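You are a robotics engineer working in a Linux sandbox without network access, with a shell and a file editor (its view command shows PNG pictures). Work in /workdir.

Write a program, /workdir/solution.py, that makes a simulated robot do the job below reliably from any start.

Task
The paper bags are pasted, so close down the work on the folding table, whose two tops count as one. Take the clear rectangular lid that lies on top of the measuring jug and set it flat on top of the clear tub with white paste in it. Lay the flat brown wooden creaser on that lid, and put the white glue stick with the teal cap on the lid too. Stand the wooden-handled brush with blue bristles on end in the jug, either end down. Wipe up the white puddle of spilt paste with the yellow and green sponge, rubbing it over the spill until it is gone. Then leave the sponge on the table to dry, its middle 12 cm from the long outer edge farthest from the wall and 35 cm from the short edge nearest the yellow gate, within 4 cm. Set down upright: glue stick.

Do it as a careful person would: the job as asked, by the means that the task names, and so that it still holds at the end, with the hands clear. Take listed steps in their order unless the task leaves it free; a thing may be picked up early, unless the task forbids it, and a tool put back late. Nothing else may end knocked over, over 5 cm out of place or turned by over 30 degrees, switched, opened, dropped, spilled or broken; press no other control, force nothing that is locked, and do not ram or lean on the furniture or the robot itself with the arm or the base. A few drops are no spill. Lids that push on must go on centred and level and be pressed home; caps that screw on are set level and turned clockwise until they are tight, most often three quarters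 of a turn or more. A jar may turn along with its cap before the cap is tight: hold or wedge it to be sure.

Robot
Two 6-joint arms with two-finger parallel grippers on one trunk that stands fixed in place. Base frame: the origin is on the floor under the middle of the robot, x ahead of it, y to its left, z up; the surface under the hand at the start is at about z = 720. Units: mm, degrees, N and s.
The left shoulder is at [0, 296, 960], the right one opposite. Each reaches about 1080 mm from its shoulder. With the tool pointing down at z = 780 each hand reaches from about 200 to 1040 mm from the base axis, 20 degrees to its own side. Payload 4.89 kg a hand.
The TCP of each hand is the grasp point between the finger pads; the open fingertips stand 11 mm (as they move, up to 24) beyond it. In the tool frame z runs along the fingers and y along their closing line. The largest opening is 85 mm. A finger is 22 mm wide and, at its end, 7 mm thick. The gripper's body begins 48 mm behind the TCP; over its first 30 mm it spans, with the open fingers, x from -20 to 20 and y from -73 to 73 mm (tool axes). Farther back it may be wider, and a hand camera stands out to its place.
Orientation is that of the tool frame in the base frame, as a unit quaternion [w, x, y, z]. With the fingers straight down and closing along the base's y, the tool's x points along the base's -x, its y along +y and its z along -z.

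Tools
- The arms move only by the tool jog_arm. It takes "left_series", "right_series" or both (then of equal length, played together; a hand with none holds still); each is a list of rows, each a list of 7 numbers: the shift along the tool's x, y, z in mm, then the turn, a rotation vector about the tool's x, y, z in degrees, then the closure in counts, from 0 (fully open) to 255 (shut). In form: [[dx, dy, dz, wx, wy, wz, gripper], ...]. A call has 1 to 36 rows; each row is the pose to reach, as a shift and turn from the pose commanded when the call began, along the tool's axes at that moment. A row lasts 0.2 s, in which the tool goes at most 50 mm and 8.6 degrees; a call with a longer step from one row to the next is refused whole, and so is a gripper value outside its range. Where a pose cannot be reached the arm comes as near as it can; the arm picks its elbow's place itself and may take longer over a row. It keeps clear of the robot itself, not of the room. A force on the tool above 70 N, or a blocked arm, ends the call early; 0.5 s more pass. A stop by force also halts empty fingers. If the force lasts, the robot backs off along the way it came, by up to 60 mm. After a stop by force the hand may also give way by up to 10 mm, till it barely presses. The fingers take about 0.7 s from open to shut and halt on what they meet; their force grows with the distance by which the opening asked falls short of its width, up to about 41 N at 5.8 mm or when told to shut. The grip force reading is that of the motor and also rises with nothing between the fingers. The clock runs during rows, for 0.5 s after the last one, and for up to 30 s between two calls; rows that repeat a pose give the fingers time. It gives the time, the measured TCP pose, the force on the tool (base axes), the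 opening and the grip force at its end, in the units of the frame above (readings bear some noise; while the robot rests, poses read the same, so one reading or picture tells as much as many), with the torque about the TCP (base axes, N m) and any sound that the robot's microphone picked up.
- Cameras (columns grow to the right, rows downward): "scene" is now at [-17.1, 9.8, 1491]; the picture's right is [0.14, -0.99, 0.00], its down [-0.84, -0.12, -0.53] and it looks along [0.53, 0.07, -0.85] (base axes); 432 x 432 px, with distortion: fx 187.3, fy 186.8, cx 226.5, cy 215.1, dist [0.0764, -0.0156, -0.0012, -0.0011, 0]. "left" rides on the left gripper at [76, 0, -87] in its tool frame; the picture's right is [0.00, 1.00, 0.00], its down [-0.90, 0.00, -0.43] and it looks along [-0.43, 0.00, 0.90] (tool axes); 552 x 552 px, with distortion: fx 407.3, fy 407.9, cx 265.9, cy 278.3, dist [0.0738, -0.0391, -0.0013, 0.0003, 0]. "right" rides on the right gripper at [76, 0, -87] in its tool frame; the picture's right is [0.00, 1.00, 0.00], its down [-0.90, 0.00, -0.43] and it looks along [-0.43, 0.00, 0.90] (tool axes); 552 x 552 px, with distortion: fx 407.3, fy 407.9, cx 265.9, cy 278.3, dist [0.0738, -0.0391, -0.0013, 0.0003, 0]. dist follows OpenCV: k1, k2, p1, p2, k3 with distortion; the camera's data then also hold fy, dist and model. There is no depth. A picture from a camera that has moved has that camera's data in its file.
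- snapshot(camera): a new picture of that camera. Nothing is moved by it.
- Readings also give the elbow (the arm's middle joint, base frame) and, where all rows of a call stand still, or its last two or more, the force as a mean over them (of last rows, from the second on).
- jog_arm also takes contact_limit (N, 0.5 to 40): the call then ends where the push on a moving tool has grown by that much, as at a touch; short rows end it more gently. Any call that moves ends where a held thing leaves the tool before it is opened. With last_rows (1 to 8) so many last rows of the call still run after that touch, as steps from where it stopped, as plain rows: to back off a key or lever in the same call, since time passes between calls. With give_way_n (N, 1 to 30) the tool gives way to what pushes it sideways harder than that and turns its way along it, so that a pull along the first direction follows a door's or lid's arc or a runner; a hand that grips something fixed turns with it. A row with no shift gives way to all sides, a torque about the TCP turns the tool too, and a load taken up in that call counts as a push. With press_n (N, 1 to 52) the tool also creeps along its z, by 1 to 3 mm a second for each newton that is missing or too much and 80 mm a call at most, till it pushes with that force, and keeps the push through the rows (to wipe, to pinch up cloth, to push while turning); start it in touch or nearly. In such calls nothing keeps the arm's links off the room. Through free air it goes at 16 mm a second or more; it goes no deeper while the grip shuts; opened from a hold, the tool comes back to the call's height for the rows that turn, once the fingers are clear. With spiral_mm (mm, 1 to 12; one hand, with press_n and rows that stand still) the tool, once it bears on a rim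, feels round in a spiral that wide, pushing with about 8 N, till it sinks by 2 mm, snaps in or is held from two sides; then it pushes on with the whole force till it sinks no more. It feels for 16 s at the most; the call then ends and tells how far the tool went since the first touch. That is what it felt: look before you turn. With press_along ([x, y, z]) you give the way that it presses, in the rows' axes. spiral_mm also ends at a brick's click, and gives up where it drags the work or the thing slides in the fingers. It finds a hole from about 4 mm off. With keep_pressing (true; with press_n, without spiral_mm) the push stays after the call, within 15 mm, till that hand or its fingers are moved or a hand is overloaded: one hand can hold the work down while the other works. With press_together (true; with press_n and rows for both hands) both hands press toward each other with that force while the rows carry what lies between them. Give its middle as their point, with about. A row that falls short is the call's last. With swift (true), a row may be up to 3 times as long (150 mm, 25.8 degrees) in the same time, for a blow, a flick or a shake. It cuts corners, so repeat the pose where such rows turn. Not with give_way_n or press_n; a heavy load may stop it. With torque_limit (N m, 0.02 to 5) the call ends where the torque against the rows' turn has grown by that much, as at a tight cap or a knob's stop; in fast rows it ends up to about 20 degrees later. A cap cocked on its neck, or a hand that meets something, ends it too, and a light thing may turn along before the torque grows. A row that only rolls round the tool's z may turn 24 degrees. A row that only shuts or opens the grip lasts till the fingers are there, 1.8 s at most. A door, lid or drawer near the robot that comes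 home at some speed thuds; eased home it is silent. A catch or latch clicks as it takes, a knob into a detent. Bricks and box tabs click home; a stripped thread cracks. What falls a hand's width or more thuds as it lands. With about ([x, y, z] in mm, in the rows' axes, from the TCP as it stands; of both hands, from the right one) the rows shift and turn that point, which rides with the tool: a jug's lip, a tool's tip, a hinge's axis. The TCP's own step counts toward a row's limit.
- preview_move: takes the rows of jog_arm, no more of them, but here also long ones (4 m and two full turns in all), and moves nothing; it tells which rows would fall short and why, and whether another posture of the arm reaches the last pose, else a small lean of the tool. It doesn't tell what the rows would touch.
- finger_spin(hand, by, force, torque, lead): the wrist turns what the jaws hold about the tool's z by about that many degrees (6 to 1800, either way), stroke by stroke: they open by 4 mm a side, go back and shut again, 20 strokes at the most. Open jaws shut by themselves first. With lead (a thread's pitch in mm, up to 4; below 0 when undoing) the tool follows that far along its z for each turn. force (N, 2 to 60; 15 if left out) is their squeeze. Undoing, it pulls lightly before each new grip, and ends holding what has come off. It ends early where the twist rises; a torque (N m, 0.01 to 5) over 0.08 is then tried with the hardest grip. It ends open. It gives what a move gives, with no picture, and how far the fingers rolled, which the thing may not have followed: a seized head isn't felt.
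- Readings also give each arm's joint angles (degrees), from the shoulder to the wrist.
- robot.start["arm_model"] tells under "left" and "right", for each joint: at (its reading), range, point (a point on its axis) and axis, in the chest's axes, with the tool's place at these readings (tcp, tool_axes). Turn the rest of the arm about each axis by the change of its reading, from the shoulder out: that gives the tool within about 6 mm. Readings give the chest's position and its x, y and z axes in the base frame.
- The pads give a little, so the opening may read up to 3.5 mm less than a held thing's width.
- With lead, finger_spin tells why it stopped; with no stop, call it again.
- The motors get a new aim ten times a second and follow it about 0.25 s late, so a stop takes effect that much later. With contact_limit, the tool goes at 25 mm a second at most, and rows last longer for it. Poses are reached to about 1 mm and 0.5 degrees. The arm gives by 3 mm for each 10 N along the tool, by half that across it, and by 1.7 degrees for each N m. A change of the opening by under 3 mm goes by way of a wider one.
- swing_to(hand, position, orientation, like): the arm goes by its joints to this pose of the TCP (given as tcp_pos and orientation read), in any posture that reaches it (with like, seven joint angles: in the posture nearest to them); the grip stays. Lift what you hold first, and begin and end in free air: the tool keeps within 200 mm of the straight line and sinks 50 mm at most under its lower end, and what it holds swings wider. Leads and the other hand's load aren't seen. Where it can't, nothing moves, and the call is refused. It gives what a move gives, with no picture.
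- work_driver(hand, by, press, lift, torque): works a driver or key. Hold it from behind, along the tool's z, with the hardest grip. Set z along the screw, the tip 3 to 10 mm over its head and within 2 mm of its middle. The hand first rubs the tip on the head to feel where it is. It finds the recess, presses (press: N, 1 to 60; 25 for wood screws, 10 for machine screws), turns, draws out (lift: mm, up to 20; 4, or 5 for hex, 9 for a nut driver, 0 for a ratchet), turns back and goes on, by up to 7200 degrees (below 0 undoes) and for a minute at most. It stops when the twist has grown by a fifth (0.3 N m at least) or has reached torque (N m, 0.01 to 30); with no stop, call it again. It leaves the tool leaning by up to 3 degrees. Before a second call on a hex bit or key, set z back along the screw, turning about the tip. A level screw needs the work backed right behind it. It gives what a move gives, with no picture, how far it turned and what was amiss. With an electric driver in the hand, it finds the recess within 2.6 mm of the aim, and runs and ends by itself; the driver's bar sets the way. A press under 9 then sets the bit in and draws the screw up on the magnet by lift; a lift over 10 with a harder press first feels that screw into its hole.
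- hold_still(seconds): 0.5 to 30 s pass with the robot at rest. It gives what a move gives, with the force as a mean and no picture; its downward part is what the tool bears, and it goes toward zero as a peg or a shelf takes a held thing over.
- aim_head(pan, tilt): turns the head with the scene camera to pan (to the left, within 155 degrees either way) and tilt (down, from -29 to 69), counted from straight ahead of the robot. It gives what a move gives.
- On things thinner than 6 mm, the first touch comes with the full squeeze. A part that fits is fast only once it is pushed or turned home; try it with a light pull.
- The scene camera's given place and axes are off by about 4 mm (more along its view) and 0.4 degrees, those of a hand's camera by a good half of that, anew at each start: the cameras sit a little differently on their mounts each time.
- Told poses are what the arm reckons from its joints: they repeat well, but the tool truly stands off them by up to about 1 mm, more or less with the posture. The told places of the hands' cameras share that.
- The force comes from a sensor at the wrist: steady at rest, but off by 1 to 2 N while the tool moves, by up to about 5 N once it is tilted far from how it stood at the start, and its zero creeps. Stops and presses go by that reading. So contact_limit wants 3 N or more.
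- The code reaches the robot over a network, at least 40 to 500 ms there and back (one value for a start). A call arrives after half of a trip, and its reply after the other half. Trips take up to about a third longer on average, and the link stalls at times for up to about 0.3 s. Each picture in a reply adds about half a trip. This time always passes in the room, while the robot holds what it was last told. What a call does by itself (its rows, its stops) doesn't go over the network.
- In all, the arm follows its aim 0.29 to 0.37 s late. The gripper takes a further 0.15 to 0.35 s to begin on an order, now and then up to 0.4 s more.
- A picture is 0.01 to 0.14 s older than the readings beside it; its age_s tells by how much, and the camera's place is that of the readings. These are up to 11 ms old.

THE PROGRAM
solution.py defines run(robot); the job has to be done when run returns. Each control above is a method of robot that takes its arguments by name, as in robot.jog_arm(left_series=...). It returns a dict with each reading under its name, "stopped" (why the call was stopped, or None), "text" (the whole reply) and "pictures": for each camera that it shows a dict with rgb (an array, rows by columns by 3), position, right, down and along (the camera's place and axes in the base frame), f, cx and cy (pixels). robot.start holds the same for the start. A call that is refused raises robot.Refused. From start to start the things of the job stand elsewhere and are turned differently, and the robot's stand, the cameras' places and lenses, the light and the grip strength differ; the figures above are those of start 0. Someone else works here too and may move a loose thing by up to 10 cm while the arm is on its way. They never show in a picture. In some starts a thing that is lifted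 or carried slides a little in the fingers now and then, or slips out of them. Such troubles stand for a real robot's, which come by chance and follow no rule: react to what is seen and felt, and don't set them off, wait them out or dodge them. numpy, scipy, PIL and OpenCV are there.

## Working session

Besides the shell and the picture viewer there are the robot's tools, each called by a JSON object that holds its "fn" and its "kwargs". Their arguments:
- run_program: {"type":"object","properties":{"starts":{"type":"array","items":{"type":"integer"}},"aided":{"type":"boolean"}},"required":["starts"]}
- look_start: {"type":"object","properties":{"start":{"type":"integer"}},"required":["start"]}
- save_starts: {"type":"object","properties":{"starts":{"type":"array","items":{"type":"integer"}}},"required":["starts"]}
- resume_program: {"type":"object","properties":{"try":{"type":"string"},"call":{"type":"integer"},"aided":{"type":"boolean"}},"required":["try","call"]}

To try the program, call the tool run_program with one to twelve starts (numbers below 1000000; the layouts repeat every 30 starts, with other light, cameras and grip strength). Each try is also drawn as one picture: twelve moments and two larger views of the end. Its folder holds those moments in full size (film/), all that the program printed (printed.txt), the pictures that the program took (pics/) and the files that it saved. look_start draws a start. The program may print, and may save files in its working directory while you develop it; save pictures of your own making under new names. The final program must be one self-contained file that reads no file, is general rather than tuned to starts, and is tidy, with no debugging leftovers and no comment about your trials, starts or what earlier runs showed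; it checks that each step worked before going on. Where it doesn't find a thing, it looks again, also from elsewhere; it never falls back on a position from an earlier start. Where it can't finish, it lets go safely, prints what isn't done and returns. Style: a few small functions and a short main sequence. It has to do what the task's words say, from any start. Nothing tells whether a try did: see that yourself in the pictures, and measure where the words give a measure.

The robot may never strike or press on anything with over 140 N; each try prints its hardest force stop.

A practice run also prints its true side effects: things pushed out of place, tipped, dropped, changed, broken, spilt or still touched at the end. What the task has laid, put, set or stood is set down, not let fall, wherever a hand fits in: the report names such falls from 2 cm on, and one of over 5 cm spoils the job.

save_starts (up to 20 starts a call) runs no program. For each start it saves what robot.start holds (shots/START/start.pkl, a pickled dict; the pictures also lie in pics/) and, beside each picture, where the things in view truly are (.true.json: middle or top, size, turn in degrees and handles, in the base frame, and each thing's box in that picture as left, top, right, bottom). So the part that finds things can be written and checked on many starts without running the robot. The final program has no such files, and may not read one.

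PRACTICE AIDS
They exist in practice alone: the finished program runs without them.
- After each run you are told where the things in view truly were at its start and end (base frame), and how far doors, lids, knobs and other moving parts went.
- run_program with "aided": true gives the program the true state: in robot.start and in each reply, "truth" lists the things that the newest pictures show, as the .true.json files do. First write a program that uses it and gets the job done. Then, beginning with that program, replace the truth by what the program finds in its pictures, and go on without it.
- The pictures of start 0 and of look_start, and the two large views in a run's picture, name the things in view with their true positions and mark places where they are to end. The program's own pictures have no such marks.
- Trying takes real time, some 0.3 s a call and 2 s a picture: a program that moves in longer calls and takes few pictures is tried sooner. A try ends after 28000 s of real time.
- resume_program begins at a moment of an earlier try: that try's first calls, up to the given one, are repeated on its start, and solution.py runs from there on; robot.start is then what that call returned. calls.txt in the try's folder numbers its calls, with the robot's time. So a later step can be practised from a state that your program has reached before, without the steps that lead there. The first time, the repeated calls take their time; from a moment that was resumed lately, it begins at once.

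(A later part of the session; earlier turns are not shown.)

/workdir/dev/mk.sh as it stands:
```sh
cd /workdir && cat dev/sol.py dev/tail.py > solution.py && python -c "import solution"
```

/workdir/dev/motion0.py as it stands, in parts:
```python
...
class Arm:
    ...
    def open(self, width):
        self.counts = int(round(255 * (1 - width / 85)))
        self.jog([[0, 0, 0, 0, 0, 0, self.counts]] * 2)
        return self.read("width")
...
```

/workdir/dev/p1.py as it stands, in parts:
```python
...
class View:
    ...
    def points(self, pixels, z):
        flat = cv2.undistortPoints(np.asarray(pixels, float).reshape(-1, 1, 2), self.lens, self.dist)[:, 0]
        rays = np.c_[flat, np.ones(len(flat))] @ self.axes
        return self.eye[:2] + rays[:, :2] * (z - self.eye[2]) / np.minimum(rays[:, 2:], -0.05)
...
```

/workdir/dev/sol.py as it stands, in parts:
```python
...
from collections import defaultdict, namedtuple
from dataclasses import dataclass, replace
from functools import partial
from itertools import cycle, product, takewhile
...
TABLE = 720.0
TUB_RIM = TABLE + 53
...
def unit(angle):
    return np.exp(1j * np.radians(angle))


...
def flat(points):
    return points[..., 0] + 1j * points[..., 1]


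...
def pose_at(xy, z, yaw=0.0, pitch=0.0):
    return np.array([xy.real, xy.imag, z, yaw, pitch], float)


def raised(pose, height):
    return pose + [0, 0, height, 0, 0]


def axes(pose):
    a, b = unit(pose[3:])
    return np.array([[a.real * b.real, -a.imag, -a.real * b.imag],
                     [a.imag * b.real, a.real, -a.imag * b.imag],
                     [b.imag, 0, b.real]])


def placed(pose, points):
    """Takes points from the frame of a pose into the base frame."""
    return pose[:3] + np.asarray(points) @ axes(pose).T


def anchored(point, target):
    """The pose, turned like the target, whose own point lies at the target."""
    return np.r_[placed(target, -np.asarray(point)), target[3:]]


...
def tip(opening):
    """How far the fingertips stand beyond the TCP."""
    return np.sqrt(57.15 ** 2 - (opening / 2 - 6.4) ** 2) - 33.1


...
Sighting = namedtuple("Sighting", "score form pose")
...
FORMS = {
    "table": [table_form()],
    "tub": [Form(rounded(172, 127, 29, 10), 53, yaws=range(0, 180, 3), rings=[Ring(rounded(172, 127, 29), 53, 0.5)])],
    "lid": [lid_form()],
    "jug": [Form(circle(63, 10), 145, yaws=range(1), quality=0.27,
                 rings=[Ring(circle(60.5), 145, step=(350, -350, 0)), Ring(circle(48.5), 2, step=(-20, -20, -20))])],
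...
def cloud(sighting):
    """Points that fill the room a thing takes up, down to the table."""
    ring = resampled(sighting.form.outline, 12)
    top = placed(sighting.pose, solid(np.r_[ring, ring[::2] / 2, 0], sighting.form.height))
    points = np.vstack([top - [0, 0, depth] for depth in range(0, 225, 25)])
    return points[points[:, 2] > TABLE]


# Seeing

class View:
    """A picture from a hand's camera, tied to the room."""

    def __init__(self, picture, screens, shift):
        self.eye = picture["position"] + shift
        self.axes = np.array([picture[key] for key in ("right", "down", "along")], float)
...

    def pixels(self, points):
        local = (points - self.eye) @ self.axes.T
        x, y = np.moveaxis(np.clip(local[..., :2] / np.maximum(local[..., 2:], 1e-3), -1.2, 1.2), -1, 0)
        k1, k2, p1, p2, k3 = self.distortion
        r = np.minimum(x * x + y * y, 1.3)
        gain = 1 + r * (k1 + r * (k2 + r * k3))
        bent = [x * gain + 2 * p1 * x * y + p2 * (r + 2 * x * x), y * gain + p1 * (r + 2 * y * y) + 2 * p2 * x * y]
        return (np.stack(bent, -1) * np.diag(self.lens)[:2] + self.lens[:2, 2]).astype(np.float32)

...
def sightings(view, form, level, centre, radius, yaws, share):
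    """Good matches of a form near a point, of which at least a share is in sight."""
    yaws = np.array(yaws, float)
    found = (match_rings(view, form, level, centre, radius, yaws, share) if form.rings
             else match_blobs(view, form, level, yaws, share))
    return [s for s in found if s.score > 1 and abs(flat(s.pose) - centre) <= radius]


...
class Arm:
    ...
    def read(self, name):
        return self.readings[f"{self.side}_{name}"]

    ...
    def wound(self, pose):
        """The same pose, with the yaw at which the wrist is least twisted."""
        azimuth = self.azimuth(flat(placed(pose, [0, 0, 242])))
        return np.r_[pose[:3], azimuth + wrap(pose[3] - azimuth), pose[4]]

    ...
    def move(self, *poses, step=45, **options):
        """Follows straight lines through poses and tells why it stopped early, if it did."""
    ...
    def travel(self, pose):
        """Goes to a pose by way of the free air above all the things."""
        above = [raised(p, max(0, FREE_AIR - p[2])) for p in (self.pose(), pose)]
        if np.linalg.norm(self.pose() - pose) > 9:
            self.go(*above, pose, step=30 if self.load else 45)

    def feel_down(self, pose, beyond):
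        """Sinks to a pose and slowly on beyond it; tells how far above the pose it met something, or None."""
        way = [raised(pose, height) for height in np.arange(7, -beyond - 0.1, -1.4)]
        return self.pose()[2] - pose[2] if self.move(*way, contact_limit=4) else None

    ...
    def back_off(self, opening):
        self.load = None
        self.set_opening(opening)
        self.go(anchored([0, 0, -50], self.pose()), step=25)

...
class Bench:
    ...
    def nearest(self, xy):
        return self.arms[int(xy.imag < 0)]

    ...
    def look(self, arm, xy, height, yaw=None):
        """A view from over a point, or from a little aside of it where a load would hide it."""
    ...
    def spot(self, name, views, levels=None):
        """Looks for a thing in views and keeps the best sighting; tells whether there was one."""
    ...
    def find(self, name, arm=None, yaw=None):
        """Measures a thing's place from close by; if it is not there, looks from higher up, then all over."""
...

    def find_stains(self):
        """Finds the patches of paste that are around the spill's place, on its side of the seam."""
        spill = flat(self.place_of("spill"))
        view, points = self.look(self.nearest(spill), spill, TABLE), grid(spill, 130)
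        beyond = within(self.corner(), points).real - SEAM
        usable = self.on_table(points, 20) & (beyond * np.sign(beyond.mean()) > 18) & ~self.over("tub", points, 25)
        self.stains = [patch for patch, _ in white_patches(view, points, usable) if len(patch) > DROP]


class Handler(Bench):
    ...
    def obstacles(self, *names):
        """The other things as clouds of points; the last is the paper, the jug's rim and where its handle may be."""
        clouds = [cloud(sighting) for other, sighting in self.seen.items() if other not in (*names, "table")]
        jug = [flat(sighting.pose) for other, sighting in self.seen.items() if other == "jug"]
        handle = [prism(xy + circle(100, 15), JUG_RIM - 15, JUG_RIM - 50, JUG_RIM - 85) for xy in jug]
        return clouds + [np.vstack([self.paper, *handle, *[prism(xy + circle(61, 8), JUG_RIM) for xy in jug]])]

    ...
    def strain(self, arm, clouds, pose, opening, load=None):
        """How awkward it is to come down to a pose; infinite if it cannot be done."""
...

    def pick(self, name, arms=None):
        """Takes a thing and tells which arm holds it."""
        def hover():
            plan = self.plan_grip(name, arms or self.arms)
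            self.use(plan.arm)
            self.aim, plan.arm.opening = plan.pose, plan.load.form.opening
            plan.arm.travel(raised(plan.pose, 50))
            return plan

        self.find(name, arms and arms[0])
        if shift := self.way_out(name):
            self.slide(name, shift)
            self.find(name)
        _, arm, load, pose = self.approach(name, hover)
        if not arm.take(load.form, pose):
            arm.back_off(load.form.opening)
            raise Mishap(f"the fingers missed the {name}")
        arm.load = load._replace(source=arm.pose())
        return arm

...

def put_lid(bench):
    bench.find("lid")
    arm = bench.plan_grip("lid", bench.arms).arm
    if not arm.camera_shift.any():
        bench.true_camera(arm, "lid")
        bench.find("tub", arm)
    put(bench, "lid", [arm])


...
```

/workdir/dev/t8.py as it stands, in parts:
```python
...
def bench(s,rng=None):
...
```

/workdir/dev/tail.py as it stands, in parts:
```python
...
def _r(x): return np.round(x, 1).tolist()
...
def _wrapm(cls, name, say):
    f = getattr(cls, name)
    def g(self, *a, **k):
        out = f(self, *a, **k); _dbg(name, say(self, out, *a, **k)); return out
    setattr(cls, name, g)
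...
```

```bash
cd /workdir; python - <<'E'
p='dev/sol.py'; s=open(p).read()
def rep(old,new):
    global s
    assert s.count(old)==1, old
    s=s.replace(old,new)
rep('''from dataclasses import dataclass, replace
''','''from copy import copy
from dataclasses import dataclass, replace
''')
rep('''    return points[points[:, 2] > TABLE]

''','''    return points[points[:, 2] > TABLE]


def slopes(tub):
    """Yields the planes in which a lid may lie that leans on the tub, as poses on the rim whose x runs uphill."""
    for yaw, pitch in product(range(0, 360, 20), (18, 23)):
        reach = (tub.form.outline * unit(tub.pose[3] - yaw)).real.min()
        yield pose_at(flat(tub.pose) + reach * unit(yaw), TUB_RIM, yaw, pitch)

''')
rep('''    def pixels(self, points):''','''    def in_frame(self, pose):
        """The same view, tied to the frame of a pose."""
        view = copy(self)
        view.eye, view.axes = (self.eye - pose[:3]) @ axes(pose), self.axes @ axes(pose)
        return view

    def pixels(self, points):''')
rep('''    def find_stains(self):''','''    def leaning_lid(self):
        """The lid's middle, turned uphill, if the lid fits a slope up to the tub better than any level; else None."""
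        tub, form, middle = self.seen["tub"], FORMS["lid"][0], None
        view = self.look(self.nearest(flat(tub.pose)), flat(tub.pose), TABLE + 540)
        best = self.seen["lid"].score if self.spot("lid", [view]) else 0
        for slope in slopes(tub):
            for score, _, pose in sightings(view.in_frame(slope), form, 0, -50, 100, form.yaws, 0.85):
                if score > best:
                    best, middle = score, pose_at(flat(placed(slope, pose[:3])), TABLE, slope[3])
        return middle

    def find_stains(self):''')
rep('''    def pick(self, name, arms=None):''','''    def push_lid_flat(self):
        """If the lid leans on the tub, pushes its high edge off the rim so that it comes to lie on the table."""
        lid, arm, clouds = self.leaning_lid(), self.arm, self.obstacles("lid")
        if lid is None:
            return
        ends = [arm.wound(pose_at(flat(lid), TUB_RIM + 3 + tip(50), lid[3] + turn)) for turn in (180, 0)]
        end, arm.opening = min(ends, key=lambda pose: self.strain(arm, clouds, pose, 50)), 50
        start = end + pose_at(125 * unit(lid[3]), 0)
        arm.travel(raised(start, 35))
        if arm.feel_down(start, 0) is None:
            arm.move(end, contact_limit=6)
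        arm.back_off(50)
        self.seen["lid"] = Sighting(1, FORMS["lid"][0], anchored([40, 0, 0], lid))

    def pick(self, name, arms=None):''')
rep('''def put_lid(bench):
    bench.find("lid")
''','''def put_lid(bench):
    if bench.misses:
        bench.push_lid_flat()
    bench.find("lid")
''')
open(p,'w').write(s)
E
cat >> dev/tail.py <<'E'
_wrapm(Bench, 'leaning_lid', lambda b, out: out if out is None else _r(out))
E
cd dev; python mkdrop.py "{6:0.5,11:0.65,12:0.7,13:0.75,17:0.6,18:0.65,19:0.7,20:0.6,22:0.68,23:0.55,24:0.62,25:0.72}" 4
```

```text
(no output)
```

{"fn": "run_program", "kwargs": {"starts": [6,11,12,13,17,18,19,20,22,23,24,25], "aided": true}}

```text
start 6: the program ran to its end; ended at 78 s after 36 calls; force stops 0; side effects: sponge was laid on the spill, not wiped over it; picture: runs/027_start6/film.png
truly, at the start (base frame, mm): tub lid middle [673.0, -374.0, 868.0], turned 150.0 degrees; paste tub middle [706.0, -125.0, 747.0], turned 101.0 degrees; wooden creaser middle [620.0, 100.0, 724.0], turned -88.0 degrees; glue stick middle [771.0, 328.0, 768.0], turned -31.0 degrees; paste brush middle [521.0, -106.0, 726.0], turned 47.0 degrees; measuring jug middle [660.0, -367.0, 792.0], turned 150.0 degrees; sponge middle [490.0, 99.0, 736.0]; folding table top [861.0, 150.0, 720.0], turned -90.0 degrees
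truly, at the end (base frame, mm): tub lid middle [707.0, -124.0, 777.0], turned -79.0 degrees; paste tub middle [706.0, -125.0, 747.0], turned 101.0 degrees; wooden creaser middle [620.0, 100.0, 724.0], turned -88.0 degrees; glue stick middle [771.0, 328.0, 768.0], turned -31.0 degrees; paste brush middle [521.0, -106.0, 726.0], turned 47.0 degrees; measuring jug middle [660.0, -367.0, 792.0], turned 150.0 degrees; sponge middle [490.0, 99.0, 736.0]; folding table top [861.0, 150.0, 720.0], turned -90.0 degrees; clear plastic wrapper middle [1037.0, -292.0, 720.0]; half-made paper bag middle [1031.0, 123.0, 724.0]; top paper sheet middle [1107.0, -255.0, 733.0], its own corners [[920.0, -121.0, 733.0], [908.0, -371.0, 733.0], [1294.0, -388.0, 733.0], [1305.0, -139.0, 733.0]], 100% lying open
[21] Trying again: the lid slipped out of the fingers
[28] f 0.5 lost at [691.9, -200.9, 879.6, -244.6, 0.0] truth [{'name': 'tub lid', 'centre': [718.0, -191.0, 777.0], 'size': [183.0, 133.0, 7.0], 'yaw': 119.0, 'tilt': 0, 'foot_top_z': [773.0, 780.0]}]
[78] done True

start 11: the program ran to its end; ended at 105 s after 43 calls; force stops 0; side effects: sponge was laid on the spill, not wiped over it; picture: runs/027_start11/film.png
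truly, at the start (base frame, mm): tub lid middle [581.0, -322.0, 868.0], turned -122.0 degrees; paste tub middle [721.0, 52.0, 747.0], turned -89.0 degrees; wooden creaser middle [580.0, 259.0, 724.0], turned -131.0 degrees; glue stick middle [684.0, 211.0, 768.0], turned -155.0 degrees; paste brush middle [542.0, -37.0, 726.0], turned 43.0 degrees; measuring jug middle [573.0, -335.0, 792.0], turned -122.0 degrees; sponge middle [367.0, -23.0, 736.0]; folding table top [761.0, 100.0, 720.0], turned -90.0 degrees
truly, at the end (base frame, mm): tub lid middle [716.0, 56.0, 777.0], turned -89.0 degrees; paste tub middle [721.0, 56.0, 747.0], turned -91.0 degrees; wooden creaser middle [580.0, 259.0, 724.0], turned -131.0 degrees; glue stick middle [684.0, 211.0, 768.0], turned -155.0 degrees; paste brush middle [542.0, -37.0, 726.0], turned 43.0 degrees; measuring jug middle [573.0, -334.0, 792.0], turned -122.0 degrees; sponge middle [367.0, -23.0, 736.0]; folding table top [761.0, 100.0, 720.0], turned -90.0 degrees; half-made paper bag middle [931.0, 73.0, 724.0]; card bag former middle [980.0, 74.0, 721.0], turned -89.0 degrees
[23] Trying again: the lid slipped out of the fingers
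[29] f 0.65 lost at [697.5, -14.9, 808.0, 85.2, 0.1] truth [{'name': 'tub lid', 'centre': [657.0, -90.0, 756.0], 'size': [183.0, 133.0, 7.0], 'yaw': -99.0, 'tilt': 22, 'foot_top_z': [719.0, 793.0]}]
[105] done True

start 12: the program ran to its end; ended at 107 s after 42 calls; force stops 0; side effects: sponge was laid on the spill, not wiped over it; picture: runs/027_start12/film.png
truly, at the start (base frame, mm): tub lid middle [641.0, -220.0, 868.0], turned -92.0 degrees; paste tub middle [753.0, 47.0, 747.0], turned 122.0 degrees; wooden creaser middle [658.0, 258.0, 724.0], turned -18.0 degrees; glue stick middle [812.0, 231.0, 768.0], turned -68.0 degrees; paste brush middle [503.0, -307.0, 726.0], turned 76.0 degrees; measuring jug middle [640.0, -235.0, 792.0], turned -92.0 degrees; sponge middle [435.0, 115.0, 736.0]; folding table top [811.0, 200.0, 720.0], turned -90.0 degrees
truly, at the end (base frame, mm): tub lid middle [752.0, 45.0, 777.0], turned 122.0 degrees; paste tub middle [754.0, 47.0, 747.0], turned 122.0 degrees; wooden creaser middle [658.0, 258.0, 724.0], turned -18.0 degrees; glue stick middle [812.0, 231.0, 768.0], turned -68.0 degrees; paste brush middle [503.0, -307.0, 726.0], turned 76.0 degrees; measuring jug middle [641.0, -235.0, 792.0], turned -92.0 degrees; sponge middle [435.0, 115.0, 736.0]; folding table top [811.0, 200.0, 720.0], turned -90.0 degrees; half-made paper bag middle [981.0, 173.0, 724.0]; card bag former middle [1030.0, 174.0, 721.0], turned -89.0 degrees; clear plastic wrapper middle [987.0, -242.0, 720.0]; top paper sheet middle [1057.0, -205.0, 733.0], its own corners [[870.0, -71.0, 733.0], [858.0, -321.0, 733.0], [1244.0, -338.0, 733.0], [1255.0, -89.0, 733.0]], 100% lying open
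[28] Trying again: the lid slipped out of the fingers
[40] f 0.7 lost at [741.3, 34.2, 808.0, -40.9, 0.1] truth [{'name': 'tub lid', 'centre': [661.0, -30.0, 758.0], 'size': [183.0, 133.0, 7.0], 'yaw': 172.0, 'tilt': 19, 'foot_top_z': [718.0, 798.0]}]
[107] done True

start 13: the program ran to its end; ended at 116 s after 45 calls; force stops 0; side effects: sponge was laid on the spill, not wiped over it; picture: runs/027_start13/film.png
truly, at the start (base frame, mm): tub lid middle [617.0, -299.0, 868.0], turned -90.0 degrees; paste tub middle [720.0, 10.0, 747.0], turned -90.0 degrees; wooden creaser middle [644.0, 385.0, 724.0], turned 171.0 degrees; glue stick middle [941.0, 427.0, 768.0], turned -24.0 degrees; paste brush middle [466.0, -149.0, 726.0], turned 54.0 degrees; measuring jug middle [617.0, -314.0, 792.0], turned -90.0 degrees; sponge middle [584.0, 17.0, 736.0]; folding table top [811.0, 150.0, 720.0], turned -90.0 degrees
truly, at the end (base frame, mm): tub lid middle [720.0, 6.0, 777.0], turned 90.0 degrees; paste tub middle [721.0, 12.0, 747.0], turned -93.0 degrees; paste brush middle [466.0, -149.0, 726.0], turned 54.0 degrees; measuring jug middle [610.0, -331.0, 792.0], turned -81.0 degrees; sponge middle [584.0, 17.0, 736.0]; folding table top [811.0, 150.0, 720.0], turned -90.0 degrees; half-made paper bag middle [981.0, 123.0, 724.0]; card bag former middle [1030.0, 124.0, 721.0], turned -89.0 degrees
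[25] Trying again: the lid slipped out of the fingers
[31] f 0.75 lost at [701.6, -45.1, 807.3, 89.8, 0.0] truth [{'name': 'tub lid', 'centre': [684.0, -132.0, 755.0], 'size': [183.0, 133.0, 7.0], 'yaw': -90.0, 'tilt': 21, 'foot_top_z': [719.0, 792.0]}]
[116] done True

start 17: the program ran to its end; ended at 236 s after 92 calls; force stops 0; side effects: tub lid was dropped, not set down; sponge was laid on the spill, not wiped over it; tub lid was let fall 6 cm into its place; picture: runs/027_start17/film.png
truly, at the start (base frame, mm): tub lid middle [528.0, -370.0, 868.0], turned -165.0 degrees; paste tub middle [767.0, -9.0, 747.0], turned -103.0 degrees; wooden creaser middle [877.0, 228.0, 724.0], turned -80.0 degrees; glue stick middle [961.0, 261.0, 768.0], turned -85.0 degrees; paste brush middle [463.0, -174.0, 726.0], turned -95.0 degrees; measuring jug middle [514.0, -374.0, 792.0], turned -165.0 degrees; sponge middle [518.0, 40.0, 736.0]; folding table top [811.0, 100.0, 720.0], turned -90.0 degrees
truly, at the end (base frame, mm): tub lid middle [664.0, -149.0, 753.0], turned -130.0 degrees; paste tub middle [767.0, -9.0, 747.0], turned -103.0 degrees; wooden creaser middle [877.0, 228.0, 724.0], turned -80.0 degrees; glue stick middle [961.0, 261.0, 768.0], turned -85.0 degrees; paste brush middle [463.0, -174.0, 726.0], turned -95.0 degrees; measuring jug middle [514.0, -375.0, 792.0], turned -165.0 degrees; sponge middle [518.0, 40.0, 736.0]; folding table top [811.0, 100.0, 720.0], turned -90.0 degrees; half-made paper bag middle [981.0, 73.0, 724.0]; card bag former middle [1030.0, 74.0, 721.0], turned -89.0 degrees
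[28] Trying again: the lid slipped out of the fingers
[35] f 0.6 lost at [690.3, -110.4, 808.3, 59.1, 0.0] truth [{'name': 'tub lid', 'centre': [664.0, -149.0, 753.0], 'size': [183.0, 133.0, 7.0], 'yaw': -130.0, 'tilt': 20, 'foot_top_z': [719.0, 787.0]}]
[84] Trying again: the lid was not found
[164] Trying again: the lid was not found
[214] Trying again: the lid was not found
[235] Not done: lid on the tub (it did not work in several tries)
[235] done False

start 18: the program ran to its end; ended at 95 s after 40 calls; force stops 0; side effects: sponge was laid on the spill, not wiped over it; picture: runs/027_start18/film.png
truly, at the start (base frame, mm): tub lid middle [494.0, -374.0, 868.0], turned -160.0 degrees; paste tub middle [642.0, -14.0, 747.0], turned 101.0 degrees; wooden creaser middle [710.0, 227.0, 724.0], turned 122.0 degrees; glue stick middle [670.0, 343.0, 768.0], turned 167.0 degrees; paste brush middle [357.0, -19.0, 726.0], turned 93.0 degrees; measuring jug middle [480.0, -379.0, 792.0], turned -160.0 degrees; sponge middle [462.0, -62.0, 736.0]; folding table top [761.0, 150.0, 720.0], turned -90.0 degrees
truly, at the end (base frame, mm): tub lid middle [640.0, -14.0, 777.0], turned -79.0 degrees; paste tub middle [642.0, -10.0, 747.0], turned 99.0 degrees; wooden creaser middle [710.0, 227.0, 724.0], turned 122.0 degrees; glue stick middle [670.0, 343.0, 768.0], turned 167.0 degrees; paste brush middle [357.0, -19.0, 726.0], turned 93.0 degrees; measuring jug middle [480.0, -379.0, 792.0], turned -160.0 degrees; sponge middle [462.0, -62.0, 736.0]; folding table top [761.0, 150.0, 720.0], turned -90.0 degrees; half-made paper bag middle [931.0, 123.0, 724.0]; card bag former middle [980.0, 124.0, 721.0], turned -89.0 degrees
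[23] Trying again: the lid slipped out of the fingers
[30] f 0.65 lost at [624.7, -81.0, 807.9, 86.8, -0.0] truth [{'name': 'tub lid', 'centre': [609.0, -168.0, 755.0], 'size': [183.0, 133.0, 7.0], 'yaw': -93.0, 'tilt': 21, 'foot_top_z': [719.0, 792.0]}]
[95] done True

start 19: the program ran to its end; ended at 216 s after 87 calls; force stops 0; side effects: sponge was laid on the spill, not wiped over it; tub lid was let fall 4 cm into its place; picture: runs/027_start19/film.png
truly, at the start (base frame, mm): tub lid middle [651.0, -345.0, 868.0], turned -99.0 degrees; paste tub middle [647.0, 17.0, 747.0], turned 90.0 degrees; wooden creaser middle [582.0, 336.0, 724.0], turned 7.0 degrees; glue stick middle [961.0, 264.0, 768.0], turned -71.0 degrees; paste brush middle [414.0, -67.0, 726.0], turned -77.0 degrees; measuring jug middle [649.0, -360.0, 792.0], turned -99.0 degrees; sponge middle [581.0, -139.0, 736.0]; folding table top [811.0, 100.0, 720.0], turned -90.0 degrees
truly, at the end (base frame, mm): tub lid middle [648.0, -105.0, 770.0], turned -92.0 degrees; paste tub middle [647.0, 17.0, 747.0], turned 90.0 degrees; paste brush middle [414.0, -67.0, 726.0], turned -77.0 degrees; measuring jug middle [649.0, -360.0, 792.0], turned -99.0 degrees; sponge middle [581.0, -139.0, 736.0]; folding table top [811.0, 100.0, 720.0], turned -90.0 degrees; half-made paper bag middle [981.0, 73.0, 724.0]; card bag former middle [1030.0, 74.0, 721.0], turned -89.0 degrees
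[27] Trying again: the lid slipped out of the fingers
[34] f 0.7 lost at [647.9, -46.5, 807.5, 88.5, -0.3] truth [{'name': 'tub lid', 'centre': [648.0, -105.0, 770.0], 'size': [183.0, 133.0, 7.0], 'yaw': -92.0, 'tilt': 11, 'foot_top_z': [749.0, 791.0]}]
[84] Trying again: the lid was not found
[139] Trying again: the lid was not found
[212] Trying again: the lid was not found
[215] Not done: lid on the tub (it did not work in several tries)
[215] done False

start 20: the program ran to its end; ended at 120 s after 42 calls; force stops 0; side effects: sponge was laid on the spill, not wiped over it; picture: runs/027_start20/film.png
truly, at the start (base frame, mm): tub lid middle [636.0, -346.0, 868.0], turned -62.0 degrees; paste tub middle [667.0, 25.0, 747.0], turned -119.0 degrees; wooden creaser middle [660.0, 295.0, 724.0], turned 5.0 degrees; glue stick middle [885.0, 235.0, 768.0], turned -81.0 degrees; paste brush middle [434.0, -245.0, 726.0], turned 107.0 degrees; measuring jug middle [643.0, -359.0, 792.0], turned -62.0 degrees; sponge middle [468.0, -5.0, 736.0]; folding table top [811.0, 150.0, 720.0], turned -90.0 degrees
truly, at the end (base frame, mm): tub lid middle [668.0, 27.0, 777.0], turned -119.0 degrees; paste tub middle [669.0, 28.0, 747.0], turned -117.0 degrees; wooden creaser middle [660.0, 295.0, 724.0], turned 5.0 degrees; glue stick middle [885.0, 235.0, 768.0], turned -81.0 degrees; paste brush middle [434.0, -245.0, 726.0], turned 107.0 degrees; measuring jug middle [643.0, -358.0, 792.0], turned -62.0 degrees; sponge middle [468.0, -5.0, 736.0]; folding table top [811.0, 150.0, 720.0], turned -90.0 degrees; half-made paper bag middle [981.0, 123.0, 724.0]; card bag former middle [1030.0, 124.0, 721.0], turned -89.0 degrees
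[30] Trying again: the lid slipped out of the fingers
[38] f 0.6 lost at [650.6, -84.7, 807.9, 78.1, -0.1] truth [{'name': 'tub lid', 'centre': [646.0, -127.0, 756.0], 'size': [183.0, 133.0, 7.0], 'yaw': -106.0, 'tilt': 22, 'foot_top_z': [719.0, 793.0]}]
[119] done True

start 22: the program ran to its end; ended at 150 s after 60 calls; force stops 0; side effects: sponge was laid on the spill, not wiped over it; picture: runs/027_start22/film.png
truly, at the start (base frame, mm): tub lid middle [543.0, -356.0, 868.0], turned -92.0 degrees; paste tub middle [668.0, 52.0, 747.0], turned 11.0 degrees; wooden creaser middle [683.0, 240.0, 724.0], turned 141.0 degrees; glue stick middle [760.0, 327.0, 768.0], turned 98.0 degrees; paste brush middle [533.0, -143.0, 726.0], turned -32.0 degrees; measuring jug middle [543.0, -371.0, 792.0], turned -92.0 degrees; sponge middle [432.0, 64.0, 736.0]; folding table top [811.0, 150.0, 720.0], turned -90.0 degrees
truly, at the end (base frame, mm): tub lid middle [669.0, 51.0, 777.0], turned 12.0 degrees; paste tub middle [668.0, 54.0, 747.0], turned 12.0 degrees; wooden creaser middle [683.0, 240.0, 724.0], turned 141.0 degrees; paste brush middle [533.0, -143.0, 726.0], turned -32.0 degrees; measuring jug middle [543.0, -371.0, 792.0], turned -92.0 degrees; sponge middle [432.0, 64.0, 736.0]; folding table top [811.0, 150.0, 720.0], turned -90.0 degrees; half-made paper bag middle [981.0, 123.0, 724.0]; card bag former middle [1030.0, 124.0, 721.0], turned -89.0 degrees
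[26] Trying again: the lid slipped out of the fingers
[31] f 0.68 lost at [640.2, -14.6, 807.4, 24.7, -0.2] truth [{'name': 'tub lid', 'centre': [627.0, -67.0, 761.0], 'size': [183.0, 133.0, 7.0], 'yaw': -155.0, 'tilt': 19, 'foot_top_z': [729.0, 793.0]}]
[149] done True

start 23: the program ran to its end; ended at 76 s after 35 calls; force stops 0; side effects: sponge was laid on the spill, not wiped over it; picture: runs/027_start23/film.png
truly, at the start (base frame, mm): tub lid middle [681.0, -366.0, 868.0], turned 123.0 degrees; paste tub middle [725.0, -82.0, 747.0], turned 164.0 degrees; wooden creaser middle [970.0, 248.0, 724.0], turned -103.0 degrees; glue stick middle [700.0, 344.0, 768.0], turned -138.0 degrees; paste brush middle [509.0, -308.0, 726.0], turned -92.0 degrees; measuring jug middle [673.0, -354.0, 792.0], turned 123.0 degrees; sponge middle [572.0, 54.0, 736.0]; folding table top [861.0, 100.0, 720.0], turned -90.0 degrees
truly, at the end (base frame, mm): tub lid middle [728.0, -83.0, 777.0], turned 164.0 degrees; paste tub middle [725.0, -79.0, 747.0], turned 163.0 degrees; wooden creaser middle [970.0, 248.0, 724.0], turned -103.0 degrees; glue stick middle [700.0, 344.0, 768.0], turned -138.0 degrees; paste brush middle [509.0, -308.0, 726.0], turned -92.0 degrees; measuring jug middle [673.0, -354.0, 792.0], turned 123.0 degrees; sponge middle [572.0, 54.0, 736.0]; folding table top [861.0, 100.0, 720.0], turned -90.0 degrees; half-made paper bag middle [1031.0, 73.0, 724.0]; card bag former middle [1080.0, 74.0, 721.0], turned -89.0 degrees
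[25] Trying again: the lid slipped out of the fingers
[30] f 0.55 lost at [710.4, -168.2, 871.2, -207.9, 0.1] truth [{'name': 'tub lid', 'centre': [694.0, -216.0, 723.0], 'size': [183.0, 133.0, 7.0], 'yaw': 156.0, 'tilt': 0, 'foot_top_z': [720.0, 727.0]}]
[76] done True

start 24: the program ran to its end; ended at 121 s after 48 calls; force stops 0; side effects: jug tipped; jug was pushed out of place; sponge was laid on the spill, not wiped over it; picture: runs/027_start24/film.png
truly, at the start (base frame, mm): tub lid middle [631.0, -226.0, 868.0], turned 94.0 degrees; paste tub middle [734.0, 60.0, 747.0], turned 76.0 degrees; wooden creaser middle [644.0, 508.0, 724.0], turned -101.0 degrees; glue stick middle [868.0, 103.0, 768.0], turned -77.0 degrees; paste brush middle [477.0, -91.0, 726.0], turned 67.0 degrees; measuring jug middle [630.0, -211.0, 792.0], turned 94.0 degrees; sponge middle [545.0, 110.0, 736.0]; folding table top [861.0, 200.0, 720.0], turned -90.0 degrees
truly, at the end (base frame, mm): tub lid middle [740.0, 70.0, 777.0], turned 73.0 degrees; paste tub middle [736.0, 65.0, 747.0], turned 73.0 degrees; glue stick middle [868.0, 103.0, 768.0], turned -77.0 degrees; paste brush middle [477.0, -91.0, 726.0], turned 67.0 degrees; measuring jug middle [770.0, -239.0, 768.0], turned 25.0 degrees; sponge middle [545.0, 110.0, 736.0]; folding table top [861.0, 200.0, 720.0], turned -90.0 degrees; half-made paper bag middle [1031.0, 173.0, 724.0]; card bag former middle [1080.0, 174.0, 721.0], turned -89.0 degrees
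[24] Trying again: the lid slipped out of the fingers
[30] f 0.62 lost at [708.4, -6.7, 808.2, 80.2, -0.1] truth [{'name': 'tub lid', 'centre': [651.0, -82.0, 753.0], 'size': [183.0, 133.0, 7.0], 'yaw': 69.0, 'tilt': 19, 'foot_top_z': [719.0, 786.0]}]
[121] done True

start 25: the program ran to its end; ended at 108 s after 43 calls; force stops 0; side effects: sponge was laid on the spill, not wiped over it; picture: runs/027_start25/film.png
truly, at the start (base frame, mm): tub lid middle [590.0, -303.0, 868.0], turned -143.0 degrees; paste tub middle [665.0, 132.0, 747.0], turned 16.0 degrees; wooden creaser middle [691.0, 318.0, 724.0], turned 78.0 degrees; glue stick middle [615.0, 401.0, 768.0], turned -8.0 degrees; paste brush middle [542.0, -134.0, 726.0], turned -7.0 degrees; measuring jug middle [578.0, -312.0, 792.0], turned -143.0 degrees; sponge middle [519.0, -16.0, 736.0]; folding table top [761.0, 150.0, 720.0], turned -90.0 degrees; single paper bag middle [750.0, 474.0, 721.0]
truly, at the end (base frame, mm): tub lid middle [663.0, 129.0, 777.0], turned -163.0 degrees; paste tub middle [664.0, 135.0, 747.0], turned 15.0 degrees; wooden creaser middle [691.0, 318.0, 724.0], turned 78.0 degrees; glue stick middle [615.0, 401.0, 768.0], turned -8.0 degrees; paste brush middle [542.0, -134.0, 726.0], turned -7.0 degrees; measuring jug middle [578.0, -312.0, 792.0], turned -143.0 degrees; sponge middle [519.0, -16.0, 736.0]; folding table top [761.0, 150.0, 720.0], turned -90.0 degrees; half-made paper bag middle [931.0, 123.0, 724.0]; card bag former middle [980.0, 124.0, 721.0], turned -89.0 degrees; single paper bag middle [750.0, 474.0, 721.0]
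[28] Trying again: the lid slipped out of the fingers
[40] f 0.72 lost at [671.4, 96.5, 808.0, -183.2, 0.0] truth [{'name': 'tub lid', 'centre': [681.0, 12.0, 758.0], 'size': [183.0, 133.0, 7.0], 'yaw': -30.0, 'tilt': 19, 'foot_top_z': [718.0, 798.0]}]
[108] done True
```

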